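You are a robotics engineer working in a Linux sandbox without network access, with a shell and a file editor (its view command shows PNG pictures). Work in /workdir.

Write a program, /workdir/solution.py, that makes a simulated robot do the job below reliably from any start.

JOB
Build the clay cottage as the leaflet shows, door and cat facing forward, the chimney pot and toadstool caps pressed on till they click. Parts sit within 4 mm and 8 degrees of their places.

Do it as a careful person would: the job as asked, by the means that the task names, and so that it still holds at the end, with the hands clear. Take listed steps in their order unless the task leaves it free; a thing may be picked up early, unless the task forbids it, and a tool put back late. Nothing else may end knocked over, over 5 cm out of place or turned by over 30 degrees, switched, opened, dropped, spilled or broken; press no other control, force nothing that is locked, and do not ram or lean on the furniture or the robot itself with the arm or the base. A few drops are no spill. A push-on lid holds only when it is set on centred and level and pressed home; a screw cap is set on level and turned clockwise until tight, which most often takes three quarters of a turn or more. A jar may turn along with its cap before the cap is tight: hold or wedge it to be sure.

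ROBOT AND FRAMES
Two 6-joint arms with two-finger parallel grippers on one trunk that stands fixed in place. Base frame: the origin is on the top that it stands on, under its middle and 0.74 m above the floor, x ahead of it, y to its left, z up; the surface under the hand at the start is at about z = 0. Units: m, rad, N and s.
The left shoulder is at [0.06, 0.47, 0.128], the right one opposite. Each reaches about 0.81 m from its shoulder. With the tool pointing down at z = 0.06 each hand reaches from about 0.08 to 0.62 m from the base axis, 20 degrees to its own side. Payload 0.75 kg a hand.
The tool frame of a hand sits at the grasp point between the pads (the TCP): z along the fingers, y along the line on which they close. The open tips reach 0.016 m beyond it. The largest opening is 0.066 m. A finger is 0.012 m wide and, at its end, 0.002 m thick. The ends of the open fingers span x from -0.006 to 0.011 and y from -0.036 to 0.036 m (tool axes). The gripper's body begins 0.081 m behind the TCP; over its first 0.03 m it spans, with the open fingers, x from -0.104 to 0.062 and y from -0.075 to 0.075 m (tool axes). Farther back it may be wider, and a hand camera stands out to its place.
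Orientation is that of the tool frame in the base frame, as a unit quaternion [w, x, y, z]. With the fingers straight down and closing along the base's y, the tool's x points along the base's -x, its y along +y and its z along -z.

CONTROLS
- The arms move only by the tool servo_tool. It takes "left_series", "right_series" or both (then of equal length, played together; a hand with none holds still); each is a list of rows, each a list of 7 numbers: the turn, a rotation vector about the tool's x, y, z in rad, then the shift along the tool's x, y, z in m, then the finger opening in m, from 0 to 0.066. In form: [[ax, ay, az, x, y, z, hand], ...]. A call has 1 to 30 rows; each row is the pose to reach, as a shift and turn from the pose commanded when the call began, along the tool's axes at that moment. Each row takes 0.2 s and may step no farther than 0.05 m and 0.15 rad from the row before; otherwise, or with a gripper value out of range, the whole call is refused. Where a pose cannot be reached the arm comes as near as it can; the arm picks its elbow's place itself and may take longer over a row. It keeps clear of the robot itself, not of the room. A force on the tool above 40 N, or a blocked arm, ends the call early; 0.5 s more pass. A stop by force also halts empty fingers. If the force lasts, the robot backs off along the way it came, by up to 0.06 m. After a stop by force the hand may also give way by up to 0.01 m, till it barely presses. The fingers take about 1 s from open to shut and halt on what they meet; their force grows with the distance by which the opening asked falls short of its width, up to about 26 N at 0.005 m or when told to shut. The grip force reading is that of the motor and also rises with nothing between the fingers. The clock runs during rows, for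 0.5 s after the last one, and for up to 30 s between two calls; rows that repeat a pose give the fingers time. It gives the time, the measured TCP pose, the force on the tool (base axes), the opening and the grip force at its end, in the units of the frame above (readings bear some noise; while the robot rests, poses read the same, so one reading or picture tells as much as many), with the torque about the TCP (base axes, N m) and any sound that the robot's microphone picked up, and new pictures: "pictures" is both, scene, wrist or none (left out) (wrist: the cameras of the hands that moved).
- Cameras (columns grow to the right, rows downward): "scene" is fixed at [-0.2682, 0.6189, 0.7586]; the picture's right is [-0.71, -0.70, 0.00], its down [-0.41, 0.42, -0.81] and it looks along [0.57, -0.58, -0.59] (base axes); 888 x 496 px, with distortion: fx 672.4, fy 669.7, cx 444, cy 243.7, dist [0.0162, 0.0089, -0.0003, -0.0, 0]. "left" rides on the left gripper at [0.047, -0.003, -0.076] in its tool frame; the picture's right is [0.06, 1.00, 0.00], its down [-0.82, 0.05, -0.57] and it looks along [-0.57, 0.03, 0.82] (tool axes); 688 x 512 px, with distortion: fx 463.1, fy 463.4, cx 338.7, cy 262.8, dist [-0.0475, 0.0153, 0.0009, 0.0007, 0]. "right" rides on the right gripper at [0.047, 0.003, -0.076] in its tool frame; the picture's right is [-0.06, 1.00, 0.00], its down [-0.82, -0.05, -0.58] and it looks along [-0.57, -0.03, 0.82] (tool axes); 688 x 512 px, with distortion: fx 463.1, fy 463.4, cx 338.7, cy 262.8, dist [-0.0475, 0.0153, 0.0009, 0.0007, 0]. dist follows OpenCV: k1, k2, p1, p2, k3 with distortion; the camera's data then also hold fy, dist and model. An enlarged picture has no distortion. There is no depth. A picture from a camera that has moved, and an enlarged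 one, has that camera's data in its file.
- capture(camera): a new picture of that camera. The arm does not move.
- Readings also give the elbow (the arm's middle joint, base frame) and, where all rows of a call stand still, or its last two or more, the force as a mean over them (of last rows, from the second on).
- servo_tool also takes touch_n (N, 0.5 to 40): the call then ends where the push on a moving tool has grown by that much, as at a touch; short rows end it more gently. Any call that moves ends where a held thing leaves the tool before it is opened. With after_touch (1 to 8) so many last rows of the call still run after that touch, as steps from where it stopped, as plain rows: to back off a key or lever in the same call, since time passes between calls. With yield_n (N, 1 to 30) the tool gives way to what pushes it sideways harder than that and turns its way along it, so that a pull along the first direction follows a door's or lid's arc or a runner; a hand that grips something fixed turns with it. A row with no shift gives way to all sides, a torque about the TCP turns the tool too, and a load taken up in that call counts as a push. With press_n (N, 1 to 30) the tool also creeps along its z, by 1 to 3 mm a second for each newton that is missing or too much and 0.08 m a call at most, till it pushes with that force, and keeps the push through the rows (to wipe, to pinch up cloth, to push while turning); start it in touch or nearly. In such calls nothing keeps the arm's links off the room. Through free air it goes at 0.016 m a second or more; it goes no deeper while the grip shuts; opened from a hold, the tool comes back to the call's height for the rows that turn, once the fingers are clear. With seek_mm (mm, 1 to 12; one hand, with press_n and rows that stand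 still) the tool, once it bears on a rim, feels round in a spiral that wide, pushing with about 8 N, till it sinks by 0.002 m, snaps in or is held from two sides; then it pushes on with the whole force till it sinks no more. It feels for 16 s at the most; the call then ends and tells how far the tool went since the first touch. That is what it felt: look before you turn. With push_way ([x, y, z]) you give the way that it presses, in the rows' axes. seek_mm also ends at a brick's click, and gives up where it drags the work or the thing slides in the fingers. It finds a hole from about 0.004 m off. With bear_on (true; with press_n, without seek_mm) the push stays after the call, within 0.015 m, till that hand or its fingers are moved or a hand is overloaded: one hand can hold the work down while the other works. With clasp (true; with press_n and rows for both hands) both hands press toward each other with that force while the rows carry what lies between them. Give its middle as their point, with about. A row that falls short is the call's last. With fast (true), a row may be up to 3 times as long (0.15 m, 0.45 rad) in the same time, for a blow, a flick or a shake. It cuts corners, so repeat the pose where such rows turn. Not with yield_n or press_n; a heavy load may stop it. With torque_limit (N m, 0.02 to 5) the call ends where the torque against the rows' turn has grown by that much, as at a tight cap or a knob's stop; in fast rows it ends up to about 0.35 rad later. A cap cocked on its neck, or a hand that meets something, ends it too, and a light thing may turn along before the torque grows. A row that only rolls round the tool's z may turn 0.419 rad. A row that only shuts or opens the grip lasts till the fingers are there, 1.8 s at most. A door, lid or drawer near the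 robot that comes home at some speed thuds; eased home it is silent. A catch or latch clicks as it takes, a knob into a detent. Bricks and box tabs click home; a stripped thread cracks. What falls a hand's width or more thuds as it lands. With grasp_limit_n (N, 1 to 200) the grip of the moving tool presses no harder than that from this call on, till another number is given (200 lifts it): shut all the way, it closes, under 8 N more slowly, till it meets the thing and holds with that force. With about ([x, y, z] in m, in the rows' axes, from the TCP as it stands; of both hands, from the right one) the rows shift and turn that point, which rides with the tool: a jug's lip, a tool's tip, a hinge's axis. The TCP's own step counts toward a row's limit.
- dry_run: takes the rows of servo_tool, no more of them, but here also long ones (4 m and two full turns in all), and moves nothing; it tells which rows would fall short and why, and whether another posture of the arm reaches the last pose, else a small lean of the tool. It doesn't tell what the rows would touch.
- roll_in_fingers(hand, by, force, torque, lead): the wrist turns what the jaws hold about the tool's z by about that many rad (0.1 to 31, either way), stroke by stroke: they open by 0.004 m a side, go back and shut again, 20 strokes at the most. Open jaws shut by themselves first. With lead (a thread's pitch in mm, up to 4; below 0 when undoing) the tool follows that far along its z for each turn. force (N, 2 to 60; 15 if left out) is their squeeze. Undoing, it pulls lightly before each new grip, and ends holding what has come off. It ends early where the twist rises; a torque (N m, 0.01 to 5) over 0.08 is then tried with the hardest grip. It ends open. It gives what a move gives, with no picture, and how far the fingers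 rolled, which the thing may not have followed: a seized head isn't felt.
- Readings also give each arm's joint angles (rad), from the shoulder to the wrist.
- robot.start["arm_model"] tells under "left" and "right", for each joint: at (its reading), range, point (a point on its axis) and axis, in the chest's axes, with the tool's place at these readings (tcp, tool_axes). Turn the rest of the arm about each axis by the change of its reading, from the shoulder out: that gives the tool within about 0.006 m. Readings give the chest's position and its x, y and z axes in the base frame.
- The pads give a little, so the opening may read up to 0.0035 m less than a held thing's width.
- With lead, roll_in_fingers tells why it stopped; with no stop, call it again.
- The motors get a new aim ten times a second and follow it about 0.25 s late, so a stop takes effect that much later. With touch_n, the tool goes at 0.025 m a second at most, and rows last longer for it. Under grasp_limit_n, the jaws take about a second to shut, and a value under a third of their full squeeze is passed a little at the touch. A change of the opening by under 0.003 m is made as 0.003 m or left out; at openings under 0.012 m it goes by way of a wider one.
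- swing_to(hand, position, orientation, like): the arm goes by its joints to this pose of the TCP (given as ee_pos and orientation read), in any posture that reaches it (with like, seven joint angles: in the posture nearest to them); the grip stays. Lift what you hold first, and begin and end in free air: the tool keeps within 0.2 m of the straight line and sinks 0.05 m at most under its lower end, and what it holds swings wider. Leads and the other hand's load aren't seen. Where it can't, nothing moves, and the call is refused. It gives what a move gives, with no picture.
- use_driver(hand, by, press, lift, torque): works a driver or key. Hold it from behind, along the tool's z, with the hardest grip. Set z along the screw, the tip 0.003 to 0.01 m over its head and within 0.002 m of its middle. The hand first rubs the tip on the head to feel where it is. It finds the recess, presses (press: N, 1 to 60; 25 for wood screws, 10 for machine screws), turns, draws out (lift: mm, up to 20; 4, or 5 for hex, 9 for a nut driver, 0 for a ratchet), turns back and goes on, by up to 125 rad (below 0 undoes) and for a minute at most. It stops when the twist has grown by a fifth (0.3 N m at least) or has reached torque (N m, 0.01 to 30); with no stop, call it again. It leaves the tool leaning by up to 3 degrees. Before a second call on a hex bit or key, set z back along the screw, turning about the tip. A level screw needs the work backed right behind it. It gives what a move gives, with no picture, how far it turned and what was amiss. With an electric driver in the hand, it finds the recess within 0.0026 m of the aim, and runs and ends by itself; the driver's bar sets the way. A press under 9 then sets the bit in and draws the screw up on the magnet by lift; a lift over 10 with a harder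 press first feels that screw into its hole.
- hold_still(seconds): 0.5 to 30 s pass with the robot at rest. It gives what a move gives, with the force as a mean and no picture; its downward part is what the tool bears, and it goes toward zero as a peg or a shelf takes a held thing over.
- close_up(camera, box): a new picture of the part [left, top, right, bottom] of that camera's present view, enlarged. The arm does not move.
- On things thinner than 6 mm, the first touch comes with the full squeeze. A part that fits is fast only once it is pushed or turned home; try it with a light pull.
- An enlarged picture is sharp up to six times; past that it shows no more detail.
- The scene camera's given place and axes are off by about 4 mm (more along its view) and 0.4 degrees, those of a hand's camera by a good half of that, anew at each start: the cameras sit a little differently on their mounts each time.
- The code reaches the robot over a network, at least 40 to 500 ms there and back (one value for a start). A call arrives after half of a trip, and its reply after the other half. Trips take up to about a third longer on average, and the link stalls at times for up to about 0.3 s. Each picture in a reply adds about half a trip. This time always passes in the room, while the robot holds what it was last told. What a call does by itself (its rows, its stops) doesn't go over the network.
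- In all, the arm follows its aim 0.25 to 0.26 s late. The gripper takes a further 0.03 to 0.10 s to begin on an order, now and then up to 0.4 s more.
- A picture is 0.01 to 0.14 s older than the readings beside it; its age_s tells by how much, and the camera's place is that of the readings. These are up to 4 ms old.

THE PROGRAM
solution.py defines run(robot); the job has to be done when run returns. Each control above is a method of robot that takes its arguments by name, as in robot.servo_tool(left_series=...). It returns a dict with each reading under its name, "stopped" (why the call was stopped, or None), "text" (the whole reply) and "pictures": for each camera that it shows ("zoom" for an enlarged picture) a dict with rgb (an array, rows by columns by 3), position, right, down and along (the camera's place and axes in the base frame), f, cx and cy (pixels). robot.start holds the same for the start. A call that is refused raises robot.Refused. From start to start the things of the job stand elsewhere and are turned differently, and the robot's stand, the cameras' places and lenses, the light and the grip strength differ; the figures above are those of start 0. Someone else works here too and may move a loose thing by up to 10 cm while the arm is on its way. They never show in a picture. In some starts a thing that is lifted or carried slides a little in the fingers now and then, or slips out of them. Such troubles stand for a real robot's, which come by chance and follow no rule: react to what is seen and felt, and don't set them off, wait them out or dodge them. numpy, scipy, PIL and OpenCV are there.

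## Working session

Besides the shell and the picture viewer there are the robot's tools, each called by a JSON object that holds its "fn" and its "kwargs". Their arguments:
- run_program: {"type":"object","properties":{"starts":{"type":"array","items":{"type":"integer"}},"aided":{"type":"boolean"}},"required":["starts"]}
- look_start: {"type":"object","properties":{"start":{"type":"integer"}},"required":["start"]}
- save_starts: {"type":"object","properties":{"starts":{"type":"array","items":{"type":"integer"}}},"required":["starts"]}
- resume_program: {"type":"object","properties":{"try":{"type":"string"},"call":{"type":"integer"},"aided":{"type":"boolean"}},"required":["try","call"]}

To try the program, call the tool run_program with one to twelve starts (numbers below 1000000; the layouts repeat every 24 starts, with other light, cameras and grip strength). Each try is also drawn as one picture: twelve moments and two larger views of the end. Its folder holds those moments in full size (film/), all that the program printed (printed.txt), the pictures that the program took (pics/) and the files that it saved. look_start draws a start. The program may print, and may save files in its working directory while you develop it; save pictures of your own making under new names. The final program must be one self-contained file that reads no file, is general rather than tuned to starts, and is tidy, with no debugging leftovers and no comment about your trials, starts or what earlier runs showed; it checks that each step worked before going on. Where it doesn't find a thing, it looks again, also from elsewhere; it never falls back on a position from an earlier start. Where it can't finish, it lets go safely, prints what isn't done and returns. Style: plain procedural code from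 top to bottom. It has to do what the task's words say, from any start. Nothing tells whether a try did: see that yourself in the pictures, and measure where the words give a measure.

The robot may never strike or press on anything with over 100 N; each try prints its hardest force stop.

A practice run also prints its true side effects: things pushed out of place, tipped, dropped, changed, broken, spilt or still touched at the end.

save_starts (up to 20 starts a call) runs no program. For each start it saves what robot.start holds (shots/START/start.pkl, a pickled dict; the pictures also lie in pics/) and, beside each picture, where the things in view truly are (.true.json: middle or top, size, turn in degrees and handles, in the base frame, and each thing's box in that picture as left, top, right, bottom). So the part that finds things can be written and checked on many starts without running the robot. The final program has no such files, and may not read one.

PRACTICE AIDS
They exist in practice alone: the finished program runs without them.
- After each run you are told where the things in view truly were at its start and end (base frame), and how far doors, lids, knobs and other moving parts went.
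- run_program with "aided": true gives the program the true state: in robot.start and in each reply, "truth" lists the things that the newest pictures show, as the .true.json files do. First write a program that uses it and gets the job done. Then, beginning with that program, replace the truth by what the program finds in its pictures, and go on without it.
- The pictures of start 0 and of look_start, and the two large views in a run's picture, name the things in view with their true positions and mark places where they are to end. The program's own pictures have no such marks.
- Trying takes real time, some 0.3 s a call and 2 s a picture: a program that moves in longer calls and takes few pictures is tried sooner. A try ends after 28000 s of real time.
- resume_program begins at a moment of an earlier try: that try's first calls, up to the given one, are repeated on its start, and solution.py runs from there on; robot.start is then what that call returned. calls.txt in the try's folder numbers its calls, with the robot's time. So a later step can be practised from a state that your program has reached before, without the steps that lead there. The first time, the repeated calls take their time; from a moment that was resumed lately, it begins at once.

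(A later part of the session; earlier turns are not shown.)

```bash
cd /workdir; cat src/6_plans*; cat src/8_job*
```

```text
# ---------------------------------------------------------------- grips and free ways

def grips(height, width, headings, tilts, cost=0.0, at=(0, 0)):
    """Ways to hold a part: the tool's pose in the part's frame, with the fingertips at this height."""
    return [Record(width=width * MM, cost=cost + (tilt / 25) ** 2, leeway=0.0,
                   tool=shift(at[0] * MM, at[1] * MM, height * MM) @ turn("z", heading * DEG) @ turn("y", np.pi - tilt * DEG) @ shift(*-PINCH))
            for heading in headings for tilt in tilts]


TAKING_GAP, LEAVING_GAP = 0.012, 0.008  # how much wider than a part the fingers open
EASY_CARRY = 12
TABLE_SPOTS = [np.array([x, y, 0]) for x in np.arange(0.10, 0.46, 0.015) for y in np.arange(-0.36, 0.14, 0.015)]
TILTS = (0, -10, 10, -20, 20, -30, 30)
GRIPS = {
    "light": grips(13.5, 38, [0], TILTS[:5]),
    "log": grips(46, 14, [0], TILTS),
    "wall": grips(59, 6, [0], TILTS),
    "door": grips(59, 6, [0, 180], TILTS),
    "roof": grips(46, 12, [0, 180], TILTS, at=(1, 0)),
    "pot": grips(13, 18, [0], (-75, -65, -55, -45), -4) + grips(13, 18, [0], (-110, -90), -7) + grips(13, 18, [0], TILTS[:3] + (45, 55)),
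    "stem": grips(25, 14, [0], TILTS),
    "cap": grips(2.5, 32, [0], TILTS[:5]),
    "cat": grips(20, 19.7, [90, 270], TILTS),
    "fence": grips(29, 43.7, [90], TILTS + (-40, 40)),
}

ROBOT_SKIN = skin([solid(rod(0, 0, 0, 38, 50), "finger"), solid(rod(0, 0, 38, 85, 38), "finger"),
                   solid(np.vstack([ring(0, 0, 60, 27), ring(-110, 0, 480, 27)]), "finger")]
                  + [solid(rod(60, y, low, high, radius), "finger")
                     for y in (-470, 470) for low, high, radius in ((0, 22, 108), (22, 85, 72), (85, 170, 55))], 0.012)
HAND_SKIN = skin(fingers(WIDE_OPEN) + GRIPPER_BODY, 0.015)


def obstacles(bench, *ignored):
    """Points on all that the hand must stay clear of."""
    return np.vstack([ROBOT_SKIN] + [apply(pose_of(thing), thing.kind.skin) for thing in bench.things
                                     if not thing.lost and not any(thing is other for other in ignored)])


def other_arm(bench, arm):
    return bench.arms["left" if arm.side == "right" else "right"]


def around_arm(bench, arm):
    """The obstacles for a hand on its way, among them the other hand."""
    return np.vstack([obstacles(bench, *(family(bench, arm.load) if arm.load else ())), apply(other_arm(bench, arm).local, HAND_SKIN)])


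def hand_shape(opening, load=None):
    """The solids of the hand, each with the room that it needs beyond that of the fingertips."""
    solids = [(body, np.eye(4), room * MM) for body, room in zip(fingers(opening) + GRIPPER_BODY, (0, 0, 2, 2, 2, 2, 3, 3, 3, 6))]
    return solids + [(body, load.local, 0) for body in (load.kind.solids if load else []) if not body.flat]


def clearance(tool, shape, points):
    """About how far the hand is from the table and the points, up to 30 mm."""
    least = 0.03
    points = apply(inv(tool), points[np.sum((points - apply(tool, -0.07 * UP)) ** 2, 1) < 0.22 ** 2])
    for body, pose, room in shape:
        least = min(least, apply(tool @ pose, body.points)[:, 2].min() + 0.003 - room)
        near = points[np.sum((points - apply(pose, body.centre)) ** 2, 1) < (body.radius + 0.03) ** 2]
        if len(near):
            least = min(least, (apply(inv(pose), near) @ body.planes[:, :3].T + body.planes[:, 3]).max(1).min() - room)
    return least


def stance_cost(arm, tool, shape, points, leeway=0.0):
    """How awkward it is to work with the tool at this pose, and to come and go."""
    if abs(tool[2, 1]) > 0.12 or tool[2, 2] > 0.01:
        return np.inf
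    poses = [tool, tool @ shift(z=-0.02), tool @ shift(z=-0.05), moved(tool, 0.02 * UP), moved(tool, 0.05 * UP)]
    angles = [inverse(arm.side, pose) for pose in poses + [moved(tool, min(0.1, 0.19 - tool[2, 3]) * UP)]]
    room, stretch = min(joint_room(q - arm.offsets) for q in angles), max(1.05 - angles[4][2], 0)
    if room < 0.06 or stretch > 0.4 or np.ptp(angles, axis=0).max() > 1:
        return np.inf
    gap = min(clearance(pose, shape, points) for pose in poses) - leeway
    return np.inf if gap < 0.0015 else 0.012 / gap + 0.35 / room + 80 * stretch ** 2 + 0.05 * angles[0][5] ** 2


def best_stance(arm, sort, pose, tool, shape, points, leeway=0.0):
    """The cost and the equivalent pose of the part at which a grip is least awkward."""
    return min(((stance_cost(arm, pose @ spin @ tool, shape, points, leeway), pose @ spin) for spin in variants(sort)), key=lambda item: item[0])


def seat_pose(holder, place):
    """Where a part comes to rest when it is put in a place."""
    return place.seat if holder is None else moved(pose_of(holder) @ place.seat, place.tight * UP)


def standoff(arm, poses, shape, points):
    """The first of these poses that is well clear of everything, or else the last that the arm reaches."""
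    poses = [pose for pose in poses if joint_room(inverse(arm.side, pose) - arm.offsets) > 0.03] or poses[:1]
    return next((pose for pose in poses if clearance(pose, shape, points) > 0.012), poses[-1])


def stances(part, pose, options, points, gap):
    """The cost and the part's equivalent pose for each pair of arm and grip that can work at a pose."""
    found = []
    for arm, grip in options:
        if norm(pose[:3, 3] - SHOULDER[arm.side]) < 0.8:
            cost, spun = best_stance(arm, part.kind, pose, grip.tool, hand_shape(grip.width + gap), points, grip.leeway)
            found += [Record(arm=arm, grip=grip, cost=cost, spin=inv(pose) @ spun)] if cost < np.inf else []
    return found


def best_carry(part, known, pose, points, gap):
    """The cheapest of the stances known for one end of a carry, counting its other end at this pose too."""
    carries = [Record(**{**vars(one), "cost": one.grip.cost + one.cost + other.cost})
               for one in known for other in stances(part, pose, [(one.arm, one.grip)], points, gap)]
    return min(carries, key=lambda carry: carry.cost, default=None)


def free_spots(part, points, spots=TABLE_SPOTS):
    """Some of these spots on which a part would stand clear of the points, those that both hands reach first."""
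    needed, ranked, chosen = norm(part.kind.points[:, :2], axis=1).max() + 0.012, [], []
    for spot in spots:
        room = norm(points[(points[:, 2] > spot[2] + 0.005) & (points[:, 2] < 0.2), :2] - spot[:2], axis=1).min() - needed
        reach = max(norm(spot[:2] - shoulder[:2]) for shoulder in SHOULDER.values())
        ranked += [(reach - min(room, 0.03), spot)] if room > 0 else []
    for _, spot in sorted(ranked, key=lambda item: item[0]):
        if len(chosen) < 8 and all(norm(spot - other) > 0.035 for other in chosen):
            chosen.append(spot)
    return chosen


def stopovers(bench, part, points):
    """Free places where a part can wait for another grip or hand, the handiest first: holders and sockets."""
    rack, stops = the(bench, "rack"), []
    for store in (thing for thing in bench.things if thing.name in STORES):
        fitting = ("door", "wall") if part.name in ("door", "wall") else ("fence", "door", "wall") if part.name == "fence" else (part.name,)
        stops += [(store, place) for place in empty_sockets(bench, store) if place.holds in fitting]
    if part.name in ("door", "wall", "fence", "log"):
        return stops
    on_rack = [apply(pose_of(rack), np.array([0, y, 0.016])) for y in (-0.08, -0.06, -0.04) if part.name == "roof"]
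    for spot in free_spots(part, points, TABLE_SPOTS + on_rack):
        stops += [(None, Record(seat=moved(rest, spot), depth=0, tight=0, floor=spot[2])) for rest in resting_poses(part.name, False)]
    return stops


def present_hold(part):
    grip = Record(tool=inv(part.local), width=part.width, cost=0.0, leeway=-0.002)
    return Record(arm=part.holder, grip=grip, cost=0.0)


def plan_step(bench, part, holder, place, avoid=None):
    """The next carry of a part toward its place: straight there, or to a stopover."""
    points, options = obstacles(bench, part), list(product(bench.arms.values(), GRIPS[part.name]))
    taking = [present_hold(part)] if is_held(bench, part) else stances(part, pose_of(part), options, points, TAKING_GAP)
    direct = best_carry(part, taking, seat_pose(holder, place), points, LEAVING_GAP)
    best = (direct.cost + 100 * (place is avoid), direct, holder, place) if direct else (np.inf, None, None, None)
    if best[0] > EASY_CARRY:
        leaving = stances(part, seat_pose(holder, place), options, points, LEAVING_GAP)
        for tried, (store, stop) in enumerate(stopovers(bench, part, points)):
            if best[0] < EASY_CARRY + tried / 2 and tried >= 6:
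                break
            second = best_carry(part, leaving, seat_pose(store, stop), points, TAKING_GAP)
            first = second and best_carry(part, taking, seat_pose(store, stop), points, LEAVING_GAP)
            if first and first.cost + second.cost + 2 + 100 * (stop is avoid) < best[0]:
                best = (first.cost + second.cost + 2 + 100 * (stop is avoid), first, store, stop)
    if best[1] is None:
        raise Trouble("no hand can carry the " + part.name + " to its place")
    return best[1:]


def travel(bench, arm, goal):
    """Takes the hand to a pose in free air, over the things that are in the way."""
    shape, points = hand_shape(arm.asked if not arm.load else arm.opening, arm.load), around_arm(bench, arm)
    ends = [inverse(arm.side, pose) for pose in (arm.local, goal)]
    margin = min(0.018, *[clearance(pose, shape, points) - 0.002 for pose in (arm.local, goal)])
    ways = [[]]
    for height in (0.10, 0.13, 0.16, 0.19, 0.22, 0.26, 0.30):
        raised = [inverse(arm.side, moved(pose, (height - pose[2, 3]) * UP)) for pose in (arm.local, goal) if pose[2, 3] < height - 0.01]
        ways.append([np.clip(q, JOINT_LOW + 0.06, JOINT_HIGH - 0.06) for q in raised])
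    ways += [way[:1] + [np.array([(ends[0][0] + ends[1][0]) / 2, -0.35, 1.75, 0, 1.7, (ends[0][5] + ends[1][5]) / 2])] + way[1:] for way in ways[3:]]
    for way in ways:
        legs = list(zip([ends[0]] + way, way + [ends[1]]))
        steps = [(a + (b - a) * part, min(k + part, len(legs) - k - part)) for k, (a, b) in enumerate(legs)
                 for part in np.linspace(0, 1, int(np.abs(b - a).max() / 0.05) + 3)]
        if all(clearance(forward(arm.side, q), shape, points) > margin for q, _ in steps):
            try:
                for _, q in legs:
                    swing(bench, arm, forward(arm.side, q))
                arm.parked = False
                return
            except bench.robot.Refused:
                continue
    raise Trouble("there is no free way for the " + arm.side + " hand")


# ---------------------------------------------------------------- the job

# The leaflet's order, in three stages. The cottage is looked over after each.
STAGES = (("light", "log", "door", "wall"), ("roof", "pot"), ("stem", "cap", "cat", "fence"))
LEAFLET = sum(STAGES, ())


def make_safe(bench):
    """After a trouble: lifts the hands off the work, and opens those that are empty."""
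    for arm in bench.arms.values():
        if not arm.load and arm.asked == 0:
            set_fingers(bench, arm, arm.opening + TAKING_GAP)
        if arm.local[2, 3] < 0.17:
            glide(bench, arm, moved(arm.local, 0.045 * UP), 0.008, free=False)
        if not arm.load and arm.asked < WIDE_OPEN:
            set_fingers(bench, arm, WIDE_OPEN)


def carry(bench, part, holder, place):
    """Takes a part one step toward its place: there, or to a stopover."""
    if is_held(bench, part):
        check_grip(part.holder)
        if not part.steady:
            examine(bench, part.holder)
    elif part.name in OTHER_WAYS and part.holder is None and not part.known_way_round:
        check_way_round(bench, part)
    plan, store, stop = plan_step(bench, part, holder, place, part.misfits[-1] if len(part.misfits) > 3 else None)
    if not is_held(bench, part):
        if part.name == "roof" and stop is place:
            scout(bench, plan.arm, holder, place)
        pick(bench, part, plan)
    part.misfits.append(stop)
    if put(bench, part, store, stop):
        part.misfits = []


def is_fitted(part):
    in_cottage = part.seat is not None and base_of(part).name == "lawn"
    return in_cottage and not out_of_place(part, part.local) and (part.clicked or not part.seat.tight)


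def open_places(bench, names):
    """The places of the cottage for such parts that still need work, in the leaflet's order, each with the part in it."""
    cottage = family(bench, the(bench, "lawn"))
    places = [(holder, place, None) for holder in cottage for place in empty_sockets(bench, holder)]
    places += [(part.holder, part.seat, part) for part in cottage[1:] if not is_fitted(part)]
    return sorted([item for item in places if item[1].holds in names], key=lambda item: (LEAFLET.index(item[1].holds), item[2] is None))


def next_part(bench, name):
    parts = [thing for thing in bench.things if thing.name == name and base_of(thing).name != "lawn"]
    return min(parts, key=lambda part: (not is_held(bench, part), norm(middle_of(part) - SHOULDER["right"])))


def work(bench, names):
    """Does the next thing that these parts need. A part in the fingers comes first."""
    held = [arm.load for arm in bench.arms.values() if arm.load]
    for thing in bench.things:
        if thing.lost and thing.holder is None:
            find(bench, thing)
    for holder, place, part in open_places(bench, [held[0].name] if held else names)[:1]:
        if part is None:
            carry(bench, next_part(bench, place.holds), holder, place)
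        elif not out_of_place(part, part.local):
            press(bench, part)
        elif part.name == "roof":
            centre_roof(bench, part)
        else:
            carry(bench, part, holder, place)


def inspect(bench):
    """Looks the cottage over from two sides. A part that should show well and does not is looked for."""
    lawn = the(bench, "lawn")
    arm, parts = nearer_arm(bench, middle_of(lawn)), family(bench, lawn)[1:]
    park(bench, other_arm(bench, arm))
    fits, roofs = [], []
    for around in (-60, 60):
        view = look_at(bench, arm, middle_of(lawn) + 0.03 * UP, 0.3, around)
        update_base(bench, view, lawn)
        fits.append([observe_part(bench, view, part) for part in parts])
        roofs.append([part.local for part in parts if part.name == "roof"])
    for first, second in zip(*roofs):
        the(bench, "roof").local = between(first, second, 0.5)
    for part, views in zip(parts, zip(*fits)):
        if not any(map(good, views)) and any(fit and fit.share > 0.5 for fit in views):
            confirm(bench, arm, part)


def build(bench, names):
    """Works until a look at the cottage shows all these parts in place, and tries again after troubles."""
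    troubles = 0
    for _ in range(80):
        try:
            if not open_places(bench, names):
                inspect(bench)
                if not open_places(bench, names):
                    return
            work(bench, names)
        except Trouble as trouble:
            print("Trying again, because", trouble)
            troubles += 1
            if troubles > 30:
                break
            with suppress(Trouble):
                make_safe(bench)
    raise Trouble("the tries are used up")


def set_down(bench, arm):
    """Puts the hand's load down at a stopover or, failing that, on the nearest free spot of the table."""
    part, points = arm.load, obstacles(bench, arm.load)
    for store, stop in stopovers(bench, part, points)[:20]:
        with suppress(Trouble):
            if arm.load is None or put(bench, part, store, stop):
                return
    if arm.load:
        spot = min(free_spots(part, points), key=lambda spot: norm(spot - middle_of(part)))
        travel(bench, arm, pointing(spot + 0.12 * UP, bearing(arm, spot)))
        glide(bench, arm, moved(arm.local, -apply(pose_of(part), part.kind.points)[:, 2].min() * UP), 0.005, free=False)
        lose(part)
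        let_go(bench, arm, part)


def clear_hands(bench):
    for arm in sorted(bench.arms.values(), key=lambda arm: arm.load is None):
        with suppress(Trouble, bench.robot.Refused):
            make_safe(bench)
            if arm.load:
                set_down(bench, arm)
        with suppress(Trouble, bench.robot.Refused):
            park(bench, arm)


def run(robot):
    bench = Record(robot=robot, arms={side: new_arm(side, robot.start) for side in SHOULDER}, things=[], clicks=0)
    note(bench, robot.start)
    try:
        survey(bench)
        for stage in range(len(STAGES)):
            build(bench, sum(STAGES[:stage + 1], ()))
        print("The cottage is built.")
    except (Trouble, robot.Refused) as trouble:
        undone = [part.name for part in bench.things if part.name in LEAFLET and not is_fitted(part)] + missing(bench)
        print("Stopping, because", trouble)
        print("Not done:", ", ".join(name for name in undone if name in LEAFLET) or "the last check")
    clear_hands(bench)
```

```bash
cd /workdir; cat src/7_handling*
```

```text
# ---------------------------------------------------------------- taking stock

KIT = {"lawn": 1, "rack": 1, "stand": 1, "roof": 1, "leaflet": 1, "cap": 2, "cat": 1, "pot": 1, "light": 1, "stem": 2}
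# Where each camera looks to see its side of the table: x, y, distance, heading and tilt.
SURVEY = {
    "left": [(0.43, 0.22, 0.36, -10, -5), (0.40, 0.02, 0.36, -45, 0), (0.24, 0.08, 0.30, -110, -10),
             (0.10, 0.16, 0.34, -70, -20), (0.24, 0.10, 0.28, -20, 5)],
    "right": [(0.42, -0.46, 0.36, 0, -15), (0.38, -0.31, 0.34, 50, -15), (0.22, -0.42, 0.32, -15, -20), (0.18, -0.31, 0.30, 70, -10),
              (0.05, -0.24, 0.34, 120, -15), (0.23, -0.13, 0.32, 100, 5), (0.22, 0.03, 0.34, 65, 10), (0.28, -0.17, 0.30, 10, -20),
              (0.44, -0.14, 0.36, 45, 0)],
}


def viewpoint(arm, target, distance, heading, tilt):
    """The pose of the tool from which its camera sees a point just above the gap between the fingers."""
    tool = pointing((0, 0, 0), heading, tilt)
    return moved(tool, target - apply(tool @ arm.mount, np.array([0, -0.14, 1]) * distance))


def bearing(arm, point):
    return np.arctan2(*(point - SHOULDER[arm.side])[1::-1])


def park(bench, arm):
    if not arm.parked:
        travel(bench, arm, pointing((0.28, SHOULDER[arm.side][1], 0.26)))
        arm.parked = True


def look_at(bench, arm, target, distance=0.3, around=0):
    """A picture of a point, taken from about so many degrees round from the arm's own side."""
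    shape, points = hand_shape(WIDE_OPEN, arm.load), around_arm(bench, arm)
    options = product(range(-120, 121, 20), range(-20, 50, 10))
    for heading, tilt in sorted(options, key=lambda option: abs(option[0] - around) / 2 + abs(option[1] + 10)):
        tool = viewpoint(arm, target, distance, bearing(arm, target) + heading * DEG, tilt * DEG)
        if joint_room(inverse(arm.side, tool) - arm.offsets) > 0.1 and clearance(tool, shape, points) > 0.025:
            travel(bench, arm, tool)
            return snap(bench, arm)
    raise Trouble("the " + arm.side + " camera cannot look there")


def nearer_arm(bench, point):
    return bench.arms["left" if point[1] > 0.08 else "right"]


def missing(bench):
    return [name for name, count in KIT.items() if sum(thing.name == name for thing in bench.things) < count]


def survey(bench):
    views, sightings = [], []
    for side, arm in bench.arms.items():
        calibrate_mount(arm, view_of(arm, bench.robot.start["pictures"][side]))
        for x, y, distance, heading, tilt in SURVEY[side]:
            swing(bench, arm, viewpoint(arm, np.array([x, y, 0]), distance, heading * DEG, tilt * DEG))
            views.append(snap(bench, arm))
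        swing(bench, arm, pointing((0.28, SHOULDER[side][1], 0.26)))
    for name, count in KIT.items():
        take_stock(bench, views, name, count, sightings)
    for around, side in product((70, -70), ("right", "left")):
        for x, y, *_ in SURVEY[side]:
            if missing(bench):
                park(bench, other_arm(bench, bench.arms[side]))
                views.append(look_at(bench, bench.arms[side], np.array([x, y, 0]), 0.3, around))
                for name in missing(bench):
                    take_stock(bench, views[-1:], name, KIT[name], sightings)
    if set(missing(bench)) - {"leaflet"}:
        raise Trouble("not found: " + ", ".join(missing(bench)))
    calibrate(bench, sightings)


def find(bench, thing):
    """Looks for a thing that is not where it was: first around that place, then all over the table."""
    last, members = middle_of(thing) * [1, 1, 0], family(bench, thing)
    solids = assembly(bench, thing)
    for member in members:
        member.lost = True
    looks = [(nearer_arm(bench, last).side, last, around) for around in (0, 70, -70)]
    looks += [(side, np.array([x, y, 0]), 0) for side in SURVEY for x, y, *_ in SURVEY[side]]
    for side, target, around in looks:
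        arm = bench.arms[side]
        park(bench, other_arm(bench, arm))
        fits = [(view, fit) for view in [look_at(bench, arm, target, 0.34, around)] for fit in search(bench, view, thing.name, solids)]
        if fits:
            view, fit = max(fits, key=lambda item: item[1].score)
            thing.local, thing.floor, thing.known_way_round = on_table(view.pose @ fit.seen, thing.kind), 0.0, False
            for member in members:
                member.lost = False
            return
    raise Trouble("the " + thing.name + " is nowhere to be seen")


# ---------------------------------------------------------------- picking and placing

PRESSING = {"pot": (0.026, 0.013), "cap": (0.0168, 0.006)}  # the height at which the fingertips bear, and their opening
OTHER_WAYS = {  # turns about its middle after which a part looks much the same from afar
    "pot": [turn("x", np.pi)], "cat": [turn("z", k * np.pi / 2) for k in (1, 2, 3)], "roof": [turn("z", np.pi)]}


def check_way_round(bench, part):
    """Takes a close look at a loose part, and turns its pose round if it then suits the picture better."""
    arm = nearer_arm(bench, middle_of(part))
    park(bench, other_arm(bench, arm))
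    view = look_at(bench, arm, middle_of(part), 0.21 + part.kind.radius)
    update_base(bench, view, part)
    view = enlarge(bench, view, middle_of(part), 2.5) if part.kind.radius < 0.04 else view
    poses = [part.local @ shift(*part.kind.centre) @ flip @ shift(*-part.kind.centre) for flip in [np.eye(4)] + OTHER_WAYS[part.name]]
    fits = [track(view, inv(view.pose) @ pose, part.kind.solids, doubt(view, pose, 1.5, 6) + spread(0, 0, 0, 2, 2, 0), in_front(bench, view, part))
            for pose in poses]
    if not any(fits):
        raise Trouble("the " + part.name + " cannot be made out")
    part.local, part.known_way_round = view.pose @ max(filter(None, fits), key=lambda fit: fit.score).seen, True


def check_grip(arm):
    """Makes sure that the load is still between the fingers; if not, it is lost somewhere below them."""
    part = arm.load
    if arm.opening < part.width - 0.004:
        lose(part)
        arm.load = None
        raise Trouble("the " + part.name + " has left the fingers")


def check_load(bench, view):
    """Makes sure that the part is still in the fingers, and lies in them as it did."""
    part = view.arm.load
    check_grip(view.arm)
    if not observe_load(bench, view) and part.alarms < 3:
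        part.alarms, part.steady = part.alarms + 1, False
        raise Trouble("the " + part.name + " may have slid in the fingers")


def examine(bench, arm):
    """Holds the load up to the other hand's camera, which sees from the side how it lies in the fingers."""
    other, side = other_arm(bench, arm), np.sign(SHOULDER[arm.side][1])
    for x, y in ((0.25, 0.05), (0.33, 0.12), (0.18, 0.08)):
        park(bench, other)
        place = np.array([x, y * side, 0.22])
        travel(bench, arm, pointing(place, bearing(other, place) - side * np.pi / 2))
        travel(bench, other, viewpoint(other, middle_of(arm.load), 0.19 + arm.load.kind.radius, bearing(other, place), 35 * DEG))
        own, side_view = snap(bench, arm), snap(bench, other)
        check_grip(arm)
        if measure_load(bench, own, side_view):
            break
    arm.load.steady = True
    park(bench, other)


def update_base(bench, view, base):
    """Brings a thing on the table up to date from a picture, in which it has to show about where it was."""
    fit = locate(bench, view, base)
    if not good(fit):
        fit = max(filter(None, (fit, locate(bench, view, base, 7, 6))), key=lambda fit: fit.score, default=None)
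    if good(fit) or (base.name in STORES and fit and fit.score > 0.15):
        base.local = view.pose @ fit.seen
    elif fit is None and view.arm.load and base.name == "lawn":
        witness(bench, view.arm, base)
    elif base.name not in STORES:
        lose(base)
        raise Trouble("the " + base.name + " is not where it was")


def witness(bench, arm, base):
    """Has the other hand's camera check that a thing which this hand's load hides is still in its place."""
    view = look_at(bench, other_arm(bench, arm), middle_of(base), 0.33)
    fit = locate(bench, view, base, 3, 2)
    if not good(fit) or norm(apply(view.pose @ fit.seen, base.kind.centre) - middle_of(base)) > 0.006:
        lose(base)
        raise Trouble("the " + base.name + " is not where it was")


def sight(bench, view, thing):
    """Brings the hand's load, a thing and what carries that thing up to date; tells whether the thing showed."""
    arm = view.arm
    if arm.load:
        check_load(bench, view)
    if thing is None:
        return True
    base = base_of(thing)
    if arm.load and arm.load.name == "roof":
        if base.name == "lawn":
            witness(bench, arm, base)
        return True
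    update_base(bench, view, base)
    if thing.name == "pot" and thing.holder:
        observe_part(bench, view, thing.holder)
    return thing is base or good(observe_part(bench, view, thing))


def confirm(bench, arm, part):
    """Makes sure that a part is where it was put, if need be from other sides."""
    if not sight(bench, snap(bench, arm), part):
        if not any(sight(bench, look_at(bench, arm, middle_of(part), 0.24, around), part) for around in (0, 70, -70)):
            lose(part)
            raise Trouble("the " + part.name + " is not where it was put")


def scout(bench, arm, holder, place):
    """Looks at a place with the empty hand that is going to bring a part there."""
    park(bench, other_arm(bench, arm))
    set_fingers(bench, arm, WIDE_OPEN)
    update_base(bench, look_at(bench, arm, seat_pose(holder, place)[:3, 3] - 0.04 * UP, 0.23), base_of(holder))


def miss(arm, goal, point):
    """Where a point of the tool is, as against its place when the tool is at the goal."""
    return apply(arm.local, point) - apply(goal, point)


def grasp(bench, part, plan):
    """Looks at a part from close by and shuts the fingers on it."""
    arm, grip = plan.arm, plan.grip
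    park(bench, other_arm(bench, arm))
    if arm.asked < WIDE_OPEN:
        set_fingers(bench, arm, WIDE_OPEN)
    planned = pose_of(part) @ plan.spin @ grip.tool
    travel(bench, arm, standoff(arm, [planned @ shift(z=-back) for back in np.arange(0.04, 0.12, 0.01)], hand_shape(WIDE_OPEN), obstacles(bench)))
    sight(bench, snap(bench, arm), part)
    spin = min(variants(part.kind, 360), key=lambda spin: norm((pose_of(part) @ spin @ grip.tool - planned)[:3, :3]))
    tool = pose_of(part) @ spin @ grip.tool
    if norm(untwist(inv(planned) @ tool) / [0.012, 0.012, 0.012, 0.3, 0.3, 0.3]) > 1:
        raise Trouble("the " + part.name + " lies otherwise than expected")
    set_fingers(bench, arm, grip.width + TAKING_GAP)
    glide(bench, arm, tool @ shift(z=-0.028))
    for _ in range(3):
        glide(bench, arm, tool @ shift(z=-0.012), 0.008)
        glide(bench, arm, tool, 0.004)
        if norm(miss(arm, tool, PINCH)) < 0.0014:
            break
    if norm(miss(arm, tool, PINCH)) > 0.003:
        grip.cost += 3
        raise Trouble("something keeps the fingers from the " + part.name)
    set_fingers(bench, arm, 0)
    if abs(arm.opening + 0.001 - grip.width) > 0.003:
        grip.cost += 3
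        lose(part)
        raise Trouble("the fingers have missed the " + part.name)
    part.local = part.taken = moved(inv(grip.tool), -(tool[:3, :3].T @ miss(arm, tool, PINCH)) * [1, 0, 1])
    part.holder, part.seat, part.width, part.steady, part.alarms, arm.load = arm, None, grip.width, True, 0, part


def pick(bench, part, plan):
    arm, depth = plan.arm, part.seat.depth if part.seat else 0
    grasp(bench, part, plan)
    glide(bench, arm, moved(arm.local, (depth + 0.008) * UP), 0.005, free=False)
    glide(bench, arm, moved(arm.local, 0.025 * UP))
    sight(bench, snap(bench, arm), None)


def descend(bench, arm, over):
    """Takes the held part down to 11 mm over its place; it passes what stands round that place only if it is well in line."""
    foot = arm.load.local[:3, 3]
    top = miss(arm, over(0), foot)[2]
    for again in range(4):
        glide(bench, arm, over(top - 0.006), 0.004)
        if norm(miss(arm, over(0), foot)[:2]) < 0.0015 or again == 3:
            break
        glide(bench, arm, over(top + 0.002), 0.004)
    for height in [top - drop for drop in (0.016, 0.026) if top - drop > 0.03] + [0.011]:
        glide(bench, arm, over(height), 0.007)
        if miss(arm, over(height), foot)[2] > 0.0045:
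            arm.load.steady = False
            raise Trouble("something is in the way of the " + arm.load.name)


def line_up(bench, arm, over, aside, tries):
    """Brings the held part to 2 mm over its place, anew while it is too far to the side."""
    foot = arm.load.local[:3, 3]
    for again in range(tries):
        if miss(arm, over(0), foot)[2] < 0.008:
            glide(bench, arm, moved(over(0.011), aside), 0.003, free=again > 0)
        for height in (0.0055, 0.002):
            glide(bench, arm, moved(over(height), aside), 0.002)
        if norm(miss(arm, moved(over(0), aside), foot)[:2]) < 0.0008 + 0.0001 * again:
            break


def sink(bench, arm, over, aside, full):
    """Pushes the held part down step by step, until it is in by the full depth or jams."""
    for depth in np.minimum((0.0035, 0.006, 0.0085, 0.0105, 0.012), full + 0.001):
        glide(bench, arm, moved(over(-depth), aside), 0.0013, free=False)
        reached = -miss(arm, over(0), arm.load.local[:3, 3])[2]
        if reached > full - 0.0017 or depth - reached > 0.0028:
            break


def lower(bench, arm, over, place):
    """Lowers the held part into its place. If it jams it tries a little aside, then feels round. Tells whether it is in."""
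    foot, aside, clicks = arm.load.local[:3, 3], np.zeros(3), bench.clicks
    for attempt in ("straight", "aside", "feeling"):
        if attempt == "feeling":
            glide(bench, arm, over(max(off[2], 0) + 0.002), 0.002, free=False)
            seek(bench, arm)
        else:
            line_up(bench, arm, over, aside, 4 if place.depth else 1)
            sink(bench, arm, over, aside, place.depth)
        check_grip(arm)
        off = miss(arm, over(0), foot)
        if bench.clicks > clicks or not place.depth or (0.55 * place.depth < -off[2] < place.depth + place.tight + 0.004 and norm(off[:2]) < 0.008):
            return True
        aside = -0.0006 * unit(off * [1, 1, 0])
    return False


def let_go(bench, arm, part):
    """Opens the fingers a little, draws them back and opens them wide."""
    arm.load = None
    set_fingers(bench, arm, part.width + LEAVING_GAP)
    glide(bench, arm, arm.local @ shift(z=-0.015), 0.005, free=False)
    glide(bench, arm, arm.local @ shift(z=-0.035), free=False)
    set_fingers(bench, arm, WIDE_OPEN)


def spin_for(bench, part, holder, place):
    """The turn about its axis with which the held part goes best into a place."""
    hold = present_hold(part)
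    found = stances(part, seat_pose(holder, place), [(hold.arm, hold.grip)], obstacles(bench, part), LEAVING_GAP)
    if not found:
        raise Trouble("the " + part.name + " cannot be put there as it is held")
    return found[0].spin


def put(bench, part, holder, place):
    """Lines the held part up over a place by sight, lowers it in and lets go; tells whether it went in."""
    arm, spin, clicks = part.holder, spin_for(bench, part, holder, place), bench.clicks

    def over(height):
        return moved(seat_pose(holder, place) @ spin, (place.depth + height) * UP) @ inv(part.local)

    park(bench, other_arm(bench, arm))
    hovers = [over(height) for height in np.arange(0.04, 0.1, 0.01)]
    travel(bench, arm, standoff(arm, hovers, hand_shape(arm.opening, part), obstacles(bench, *family(bench, part))))
    sight(bench, snap(bench, arm), holder)
    descend(bench, arm, over)
    sight(bench, snap(bench, arm), holder)
    if not lower(bench, arm, over, place):
        glide(bench, arm, moved(arm.local, 0.015 * UP), 0.004, free=False)
        glide(bench, arm, hovers[0], 0.008, free=False)
        part.steady = False
        return False
    if place.depth:
        part.clicked = bench.clicks > clicks
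        part.holder, part.local, part.seat = holder, moved(place.seat, place.tight * (not part.clicked) * UP) @ spin, place
    else:
        part.holder, part.local, part.floor = None, seat_pose(holder, place) @ spin, place.floor
    let_go(bench, arm, part)
    confirm(bench, arm, part)
    return True


def centre_roof(bench, roof):
    """Lifts the roof by a little and sets it down in the middle of the house."""
    lawn, place = roof.holder, roof.seat
    options = stances(roof, pose_of(roof), list(product(bench.arms.values(), GRIPS["roof"])), obstacles(bench, roof), TAKING_GAP)
    if not options:
        raise Trouble("no hand can reach the roof")
    plan = min(options, key=lambda plan: plan.cost + plan.grip.cost)
    grasp(bench, roof, plan)
    arm, goal = plan.arm, seat_pose(lawn, place) @ inv(roof.local)
    glide(bench, arm, moved(arm.local, 0.003 * UP), 0.001, free=False)
    for _ in range(4):
        for height in (0.0045, 0.0015):
            glide(bench, arm, moved(goal, height * UP), 0.001)
        if norm(miss(arm, goal, PINCH)[:2]) < 0.0007:
            break
    glide(bench, arm, moved(goal, -0.0005 * UP), 0.001, free=False)
    roof.holder, roof.local, roof.seat = lawn, place.seat, place
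    let_go(bench, arm, roof)
    confirm(bench, arm, roof)


def looks_home(bench, arm, part):
    """Tells from the side whether a part that was pressed has gone home."""
    view = look_at(bench, arm, middle_of(part), 0.22)
    sight(bench, view, part.holder)
    raised, home = [fit_part(bench, view, part, moved(part.seat.seat, lift * UP), SNUG) for lift in (part.seat.tight, 0)]
    return good(home) and home.score > (raised.score if raised else 0) + 0.15


def press(bench, part):
    """Presses a part down with the fingertips, harder and harder, until it clicks."""
    height, opening = PRESSING[part.name]
    options = list(product(bench.arms.values(), grips(height / MM, opening / MM, [0], TILTS)))
    plan = min(stances(part, pose_of(part), options, obstacles(bench, part), 0), key=lambda plan: plan.cost + 3 * plan.grip.cost, default=None)
    if plan is None:
        raise Trouble("no hand can press on the " + part.name)
    arm, tool, clicks = plan.arm, pose_of(part) @ plan.spin @ plan.grip.tool, bench.clicks
    park(bench, other_arm(bench, arm))
    travel(bench, arm, moved(tool, 0.04 * UP))
    if not sight(bench, snap(bench, arm), part):
        confirm(bench, arm, part)
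        travel(bench, arm, moved(tool, 0.04 * UP))
    set_fingers(bench, arm, opening)
    tool = moved(tool, apply(pose_of(part), height * UP) - apply(tool, PINCH))
    for gap in (0.02, 0.009, 0.003):
        glide(bench, arm, moved(tool, gap * UP), gap / 2)
    glide(bench, arm, moved(tool, -0.0015 * UP), 0.0015, free=False)
    start, lever = inverse(arm.side, arm.aim), jacobian(arm.side, arm.q)
    for force in range(3, 43, 3):
        start = start - np.linalg.solve(lever, np.r_[0.6 * miss(arm, tool, PINCH)[:2].clip(-0.001, 0.001), 0, 0, 0, 0]) * (force < 16)
        reply = play(bench, arm, [forward(arm.side, start - lever[2] / STIFFNESS * (force - rest)) for rest in (2, 1, 0, 0)])
        if bench.clicks > clicks or reply[arm.side + "_wrist_force"][2] > 34:
            break
    play(bench, arm, [forward(arm.side, start - lever[2] / STIFFNESS * force * k / 6) for k in range(5, -1, -1)])
    glide(bench, arm, moved(arm.local, 0.04 * UP), 0.008, free=False)
    set_fingers(bench, arm, WIDE_OPEN)
    part.clicked = bench.clicks > clicks or looks_home(bench, arm, part)
    part.local = moved(part.seat.seat, part.seat.tight * (not part.clicked) * UP)
    confirm(bench, arm, part)
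```

```bash
cd /workdir; cat dev/ed.py dev/devrun.py dev/tools.py dev/s.py dev/brief.sh dev/dry.py; ls dev; ls runs | tail -20; du -sh runs; df -h /workdir | tail -1
```

```text
def sub(path,a,b,cnt=1):
    path='/workdir/src/'+[f for f in __import__('os').listdir('/workdir/src') if f.startswith(str(path))][0]
    s=open(path).read(); assert a in s,(path,a); open(path,'w').write(s.replace(a,b,cnt))
def redef(path,name,text):
    import re
    path='/workdir/src/'+[f for f in __import__('os').listdir('/workdir/src') if f.startswith(str(path))][0]
    s=open(path).read(); a=s.index('def '+name+'('); m=re.search(r'\n\n\n(?=\S)|\n*\Z',s[a:]); 
    open(path,'w').write(s[:a]+text.strip('\n')+s[a+m.start():])
import os; os.environ['OMP_NUM_THREADS']=os.environ['OPENBLAS_NUM_THREADS']='1'
import sys; sys.path.insert(0,'/workdir/dev')
from tools import *
cv2.setNumThreads(1)
def go(robot,state=None,hook=None):
    R=Log(robot); B=[]; survey0=C.survey
    def sv(b):
        B.append(b)
        if state:
            old=resume(robot,state); b.arms,b.things=old.arms,old.things; R.base=old.robot.base; note(b,robot.start)
        C.survey=survey0; instrument(b)
        if hook: hook(b)
        if not state: C.survey(b)
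    C.survey=sv
    if state: na=C.new_arm; C.new_arm=lambda side,start: Record(side=side,offsets=np.zeros(6))
    try: C.run(R)
    finally:
        flush(B[0]); pickle.dump(R.calls,open('calls.pkl','wb')); print('calls',len(R.calls),'clock',R.last['clock'])
import sys,pickle,glob,json,time; sys.path.insert(0,'/workdir/dev')
import cottage as C
from cottage import *
np.set_printoptions(linewidth=220,precision=2,suppress=True)
def draw(view,items,scale=1,box=None,others=()):
    im=np.clip(view.rgb,0,255).astype(np.uint8)[:,:,::-1].copy(); x0,y0=(box or (0,0))[:2]
    if box: im=im[box[1]:box[3],box[0]:box[2]]
    im=cv2.resize(im,None,fx=scale,fy=scale,interpolation=cv2.INTER_CUBIC if scale>1 else cv2.INTER_AREA)
    for i,(X,m) in enumerate(items):
        o=outline(view,X,m,[it for j,it in enumerate(items) if j!=i]+list(others),spacing=5/scale)
        for u,s in zip((project(view,apply(X,o.points))-[x0,y0]+.5)*scale-.5,o.inner): cv2.circle(im,tuple(np.int32(u.clip(-1e4,1e4)*16)),10,(255,255,0) if s else (255,0,255),-1,cv2.LINE_AA,4)
    return im
def overlay(bench,view,scale=1,box=None): return draw(view,[(inv(view.pose)@pose_of(t),shape_of(bench,t)) for t in bench.things],scale,box)
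def sheet(ims,cols,path='/workdir/v/a.png'):
    H,W=max(i.shape[0] for i in ims),max(i.shape[1] for i in ims); ims=[np.pad(i,((0,H-i.shape[0]),(0,W-i.shape[1]),(0,0))) for i in ims]
    while len(ims)%cols: ims.append(ims[0]*0)
    cv2.imwrite(path,np.vstack([np.hstack(ims[i:i+cols]) for i in range(0,len(ims),cols)]))
def heading(p): return np.degrees(np.arctan2(p[1,0],p[0,0]) if abs(p[2,2])>.7 else np.arctan2(p[1,2],p[0,2]))
def truth(start):
    out={}
    for f in glob.glob(f'/workdir/shots/{start%24}/pics/*.true.json'):
        for t in json.load(open(f))['things']: out[(t['name'],tuple(t['centre']))]=t
    return list(out.values())
class Log:
    """robot proxy: records calls"""
    def __init__(s,r): s.r=r; s.start=r.start; s.Refused=r.Refused; s.calls=[]; s.last=r.start; s.base=0
    def __getattr__(s,n):
        f=getattr(s.r,n)
        def g(**k):
            r=f(**k); s.calls.append((n,k,{a:b for a,b in r.items() if a!='pictures'}))
            if 'clock' in r: s.last=r
            if r.get('stopped'): say('   STOPPED #%d'%(len(s.calls)+s.base),n,r['stopped'],r.get('heard'))
            return r
        return g
def mkbench(robot):
    b=Record(robot=Log(robot),arms={s:new_arm(s,robot.start) for s in('left','right')},things=[],clicks=0); note(b,robot.start); return b
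def save(bench,path):
    pickle.dump((bench.arms,bench.things,len(bench.robot.calls)),open(path,'wb'))
def mm(x): return (np.asarray(x)*1000).round(2)
def named(b,n): return [t for t in b.things if t.name==n]
# ---- dev logging: wraps module functions
import functools,os
LOG=[]; PICS=[]
def say(*a):
    with open('log.txt','a') as f: print(*a,file=f)
def fs(f): return 'None' if not f else 's%.2f n%d sh%.2f st%.1f'%(f.score,f.count,f.share,f.stray)
def wrap(name,after=None,before=None):
    f=getattr(C,name); f=getattr(f,'orig',f)
    def g(*a,**k):
        x=before(*a,**k) if before else None
        r=f(*a,**k)
        if after: after(r,x,*a,**k)
        return r
    g.orig=f; setattr(C,name,g); globals()[name]=g
def dpose(a,b):
    d=untwist(inv(a)@b); return '%s %s'%((d[:3]*1e3).round(1),np.degrees(d[3:]).round(1))
def instrument(b,pics=True):
    os.makedirs('ov',exist_ok=True); os.makedirs('st',exist_ok=True); n=lambda: len(b.robot.calls)+b.robot.base
    wrap('locate',lambda r,x,bench,view,t,*a: say('    obs',t.name,fs(r),r and dpose(t.local,view.pose@r.seen),a or ''))
    wrap('observe_part',lambda r,x,bench,view,t: say('    part',t.name,fs(r),dpose(x,t.local)),lambda bench,view,t:t.local.copy())
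    TR=[]
    wrap('track',lambda r,x,*a,**k:(TR.append(r),TR.__delitem__(slice(0,-12))))
    FL=[]
    wrap('fit_load',lambda r,x,*a:(FL.append(r),FL.__delitem__(slice(0,-30))))
    def ol(r,x,bench,view):
        p=view.arm.load; say('    load',p.name,r,'w%.1f'%(view.arm.opening*1e3),*['| %.2f %s'%(f[0],dpose(p.taken,f[1])) for f in FL[x:]])
    wrap('observe_load',ol,lambda *a:FL.clear() or 0)
    wrap('measure_load',lambda r,x,bench,own,side: say('    SIDE',own.arm.load.name,r,dpose(x,own.arm.load.taken),[round(f[0],2) for f in FL[:1]+FL[-4:]]),lambda bench,own,side:FL.clear() or own.arm.load.taken.copy())
    wrap('inspect',lambda r,x,bench: say('  INSPECTED',[(p.name,round(offset(p,p.local)[0]*1e3,1),round(offset(p,p.local)[1]/DEG,1)) for p in family(bench,the(bench,'lawn'))[1:] if offset(p,p.local)[0]>1e-4]),lambda bench:say('  inspect #%d'%n()))
    wrap('survey',lambda r,x,bench: say('survey',[(t.name,mm(middle_of(t))[:2].round().tolist(),round(heading(t.local))) for t in b.things if t.holder is None]))
    wrap('check_way_round',lambda r,x,bench,t: say('    WAY',t.name,dpose(x,t.local),[f and round(f.score,2) for f in TR[-1-len(OTHER_WAYS[t.name]):]]),lambda bench,t:t.local.copy())
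    def gl(r,x,bench,arm,goal,stride=.02,free=True,**k):
        p=arm.load.local[:3,3] if arm.load else PINCH
        say('      glide #%d'%n(),'free' if free else 'TOUCH','by',(1e3*(apply(goal,p)-apply(x,p))).round(1),'miss',(1e3*miss(arm,goal,p)).round(1),'F',r[arm.side+'_wrist_force'],r['stopped'] or '')
    wrap('glide',gl,lambda bench,arm,*a,**k:arm.local.copy())
    def sn(r,x,bench,arm):
        r.n=n(); say('   snap #%d'%r.n,arm.side); flush(b); PICS.append(r)
    wrap('snap',sn)
    wrap('plan_step',lambda r,x,bench,part,*a: say(' plan',part.name,r[0].arm.side,'cost %.1f'%r[0].cost,'grip',np.degrees(np.arccos(-r[0].grip.tool[2,2])).round(),'to',r[1] and r[1].name,mm(r[2].seat[:3,3]),'cpu %.1f'%(time.process_time()-x)),lambda *a:time.process_time())
    wrap('examine',None,lambda bench,arm: say('  examine #%d'%n()))
    for name in ('pick','put','press','find','centre_roof'): wrap(name,None,lambda bench,part,*a,name=name: say('  %s %s #%d t=%.0f'%(name,part.name,n(),b.robot.last['clock'])))
    wrap('seek',lambda r,x,bench,arm: say('   SEEK',mm(arm.local[:3,3]-x),[l for l in bench.robot.last['text'].split('\n') if 'first touch' in l]),lambda bench,arm:arm.local[:3,3].copy())
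    wrap('lower',lambda r,x,*a: say('   lower',r))
    C.print=lambda *a: say(' TROUBLE #%d'%n(),*a[1:]) if a[0].startswith('Trying') else (say(*a),print(*a))
    def br(bench,names): flush(b); save(b,'st/%d.pkl'%n()); say('BRING',[p[1].holds for p in open_places(b,names)[:1]],'#%d'%n())
    wrap('work',None,br)
    def pl(r,x,bench,arm,aims,**k):
        extra=[l for l in r['text'].split('\n') if any(w in l.lower() for w in('click','thud','sound','heard','short','crack','slip'))]
        if extra: say('      TEXT #%d'%n(),extra)
        if sys._getframe(2).f_code.co_name=='press': say('      push #%d'%n(),mm(apply(arm.local,PINCH)),r[arm.side+'_wrist_force'],r[arm.side+'_moment'],r['stopped'] or '')
    wrap('play',pl)
    sight0=C.sight
    def sg(*a):
        try: return sight0(*a)
        finally: flush(b)
    C.sight=sg
def flush(b):
    while PICS:
        v=PICS.pop()
        if b.things:
            dump((Record(**{**vars(v),'maps':{},'rgb':v.rgb.clip(0,255).astype(np.uint8),'free':v.free.astype(np.uint8)}),b.arms,b.things),'ov/%d.pkl'%v.n)
class P(pickle.Pickler):
    def persistent_id(s,o): return IDS.get(id(o))
class U(pickle.Unpickler):
    def persistent_load(s,k): return KINDS[k[0]] if len(k)==1 else KINDS[k[0]].sockets[k[1]]
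IDS={id(k):(n,) for n,k in KINDS.items()}; IDS.update({id(s):(n,i) for n,k in KINDS.items() for i,s in enumerate(k.sockets)})
def dump(o,path):
    with open(path,'wb') as f: P(f).dump(o)
def load(path): return U(open(path,'rb')).load()
def save(bench,path): dump((bench.arms,bench.things),path)
def resume(robot,path):
    arms,things=load(path)
    for a in arms.values(): a.name='hand'; a.parked=getattr(a,'parked',False); a.trim=a.trim if a.trim.ndim==1 else np.zeros(6)
    for t in things:
        for k,x in dict(floor=0.,known_way_round=False,clicked=t.seat is not None,misfits=[]).items(): vars(t).setdefault(k,x)
    b=Record(robot=Log(robot),arms=arms,things=things,clicks=0); b.robot.base=int(os.path.basename(path)[:-4]); return b
def loadview(path):
    v,arms,things=load(path); v.rgb=v.rgb.astype(np.float32); v.free=v.free.astype(np.float32); v.shade=0.
    for a in arms.values(): a.parked=getattr(a,'parked',False)
    return Record(arms=arms,things=things),v
import sys; sys.path.insert(0,'/workdir/dev')
from tools import *
ims=[]
for f in sys.argv[1:]:
    b,v=loadview('/workdir/runs/%s/ov/%s.pkl'%tuple(f.split(':'))); v.arm.local=v.pose@inv(v.arm.mount)
    ims.append(draw(v,[(inv(v.pose)@pose_of(t),shape_of(b,t)) for t in b.things if not t.lost]))
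sheet(ims,2)
#!/bin/bash
# brief.sh RUN : short account of each try
for d in /workdir/runs/$1_start*; do echo "== $(basename $d) picks $(grep -c '^  pick' $d/log.txt) seeks $(grep -c SEEK $d/log.txt) misfits $(grep -c 'lower False' $d/log.txt) last: $(grep BRING $d/log.txt | tail -1)"; grep "TROUBLE\|^  find" $d/log.txt | sed 's/ TROUBLE //; s/the //g' | tr '\n' ';' | cut -c1-${2:-500}; echo; grep -v "^Trying\|^inspect" $d/printed.txt | tail -3 | cut -c1-300; done
"""Planner test without the simulator."""
import os; os.environ['OMP_NUM_THREADS']=os.environ['OPENBLAS_NUM_THREADS']='1'
import sys; sys.path.insert(0,'/workdir/dev')
from tools import *
st=pickle.load(open('/workdir/shots/0/start.pkl','rb'))
def world(s):
    b=Record(robot=Record(Refused=KeyError),arms={k:new_arm(k,st) for k in('left','right')},things=[],clicks=0); note(b,st)
    for a in b.arms.values(): a.aim=a.local
    T=truth(s); rnd=np.random.default_rng(s); g=lambda n:[t for t in T if t['name']==n]
    at=lambda t:shift(*t['centre'][:2])@turn('z',t['yaw']*DEG)
    new_thing(b,'lawn',at(g('cottage lawn')[0])); d=g('blue door wall')[0]['centre']
    for n,p in (('rack',shift(d[0],d[1]+.08575)),('stand',shift(d[0]+.005,d[1]-.372)@turn('z',np.pi))):
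        t=new_thing(b,n,p)
        for pl in t.kind.sockets:
            if pl.holds: new_thing(b,pl.holds,pl.seat,t,pl)
    new_thing(b,'leaflet',shift(d[0]+.276,d[1]-.167))
    for n,k,c in (('cottage roof','roof',1),('battery tea light','light',1),('cat figure','cat',1),('toadstool stem','stem',2),('toadstool cap','cap',2),('chimney pot','pot',1)):
        L=[at(t) for t in g(n)]
        for i in range(c):
            if i<len(L): p=L[i]
            else: p=anywhere(b,rnd,.045)
            new_thing(b,k,p@resting_poses(k,False)[0] if k=='pot' else p).known_way_round=True
    return b
def anywhere(b,rnd,room,*ign):
    pts=obstacles(b,*ign); pts=pts[pts[:,2]<.15]
    while 1:
        xy=rnd.uniform([.02,-.5],[.44,-.0])
        if norm(pts[:,:2]-xy,axis=1).min()>room and norm(xy-[.06,-.47])>.17: return shift(*xy)@turn('z',rnd.uniform(0,6.28))
def swing_(b,a,tool):
    a.q=inverse(a.side,tool); a.local=a.aim=forward(a.side,a.q)
    if norm(a.local-tool)>1e-3 or joint_room(a.q)<0: b.out.append('!unreach')
def glide_(b,a,goal,*x,**k): swing_(b,a,goal)
def fingers_(b,a,w,**k): a.asked=w; a.opening=w if w else b.w-.001
def play_(b,a,*x,**k): b.clicks+=1; return {}
C.swing=swing_; C.glide=glide_; C.set_fingers=fingers_; C.sight=lambda *a:True; C.play=play_; C.snap=lambda *a:None; C.update_base=lambda *a:None; C.observe_part=lambda *a:None
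def ap(r,x,b,part,*a):
    b.w=r[0].grip.width; b.out.append('%s%s%d:%.0f%s'%(part.name,r[0].arm.side[0].upper(),round(np.degrees(np.arccos(-r[0].grip.tool[2,2]))),r[0].cost,'' if r[2] is a[1] else '>'+(r[1].name if r[1] else 'table')))
wrap('plan_step',ap)
def step(b,names):
    h,p,part=open_places(b,names)[0]
    try: C.work(b,names)
    except Trouble as e:
        b.out.append('FAIL(%s)'%e); part=part or C.next_part(b,p.holds); part.holder,part.local,part.seat,part.clicked=h,p.seat,p,True
        for a in b.arms.values(): a.load=None; a.asked=WIDE_OPEN
if __name__=='__main__':
  for s in map(int,sys.argv[1:]):
    b=world(s); b.out=[]; t0=time.time()
    for k in range(3):
        names=sum(STAGES[:k+1],())
        while open_places(b,names) and len(b.out)<50: step(b,names)
        try: C.inspect(b)
        except Trouble as e: b.out.append('FAIL(%s)'%e)
    print(s,'%.0fs'%(time.time()-t0),' '.join(o for o in b.out if '>' in o or ':' not in o or int(o.split(':')[1])>7),flush=True)
__pycache__
brief.sh
cal.py
cottage.py
devrun.py
dry.py
ed.py
fingerfit.py
kin.py
lag.py
lag2.py
lawnfit.py
loc.py
s.py
shape.py
side.py
tools.py
trk.py
vis.py
018_start4
018_start5
018_start7
019_start2
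020_start2
021_start2
022_start0
022_start1
022_start2
022_start4
022_start5
022_start7
023_start12
023_start13
023_start29
023_start3
023_start31
023_start6
023_start8
023_start9
6.0G	runs
/dev/vda        252G  7.6G   74G  10% /
```

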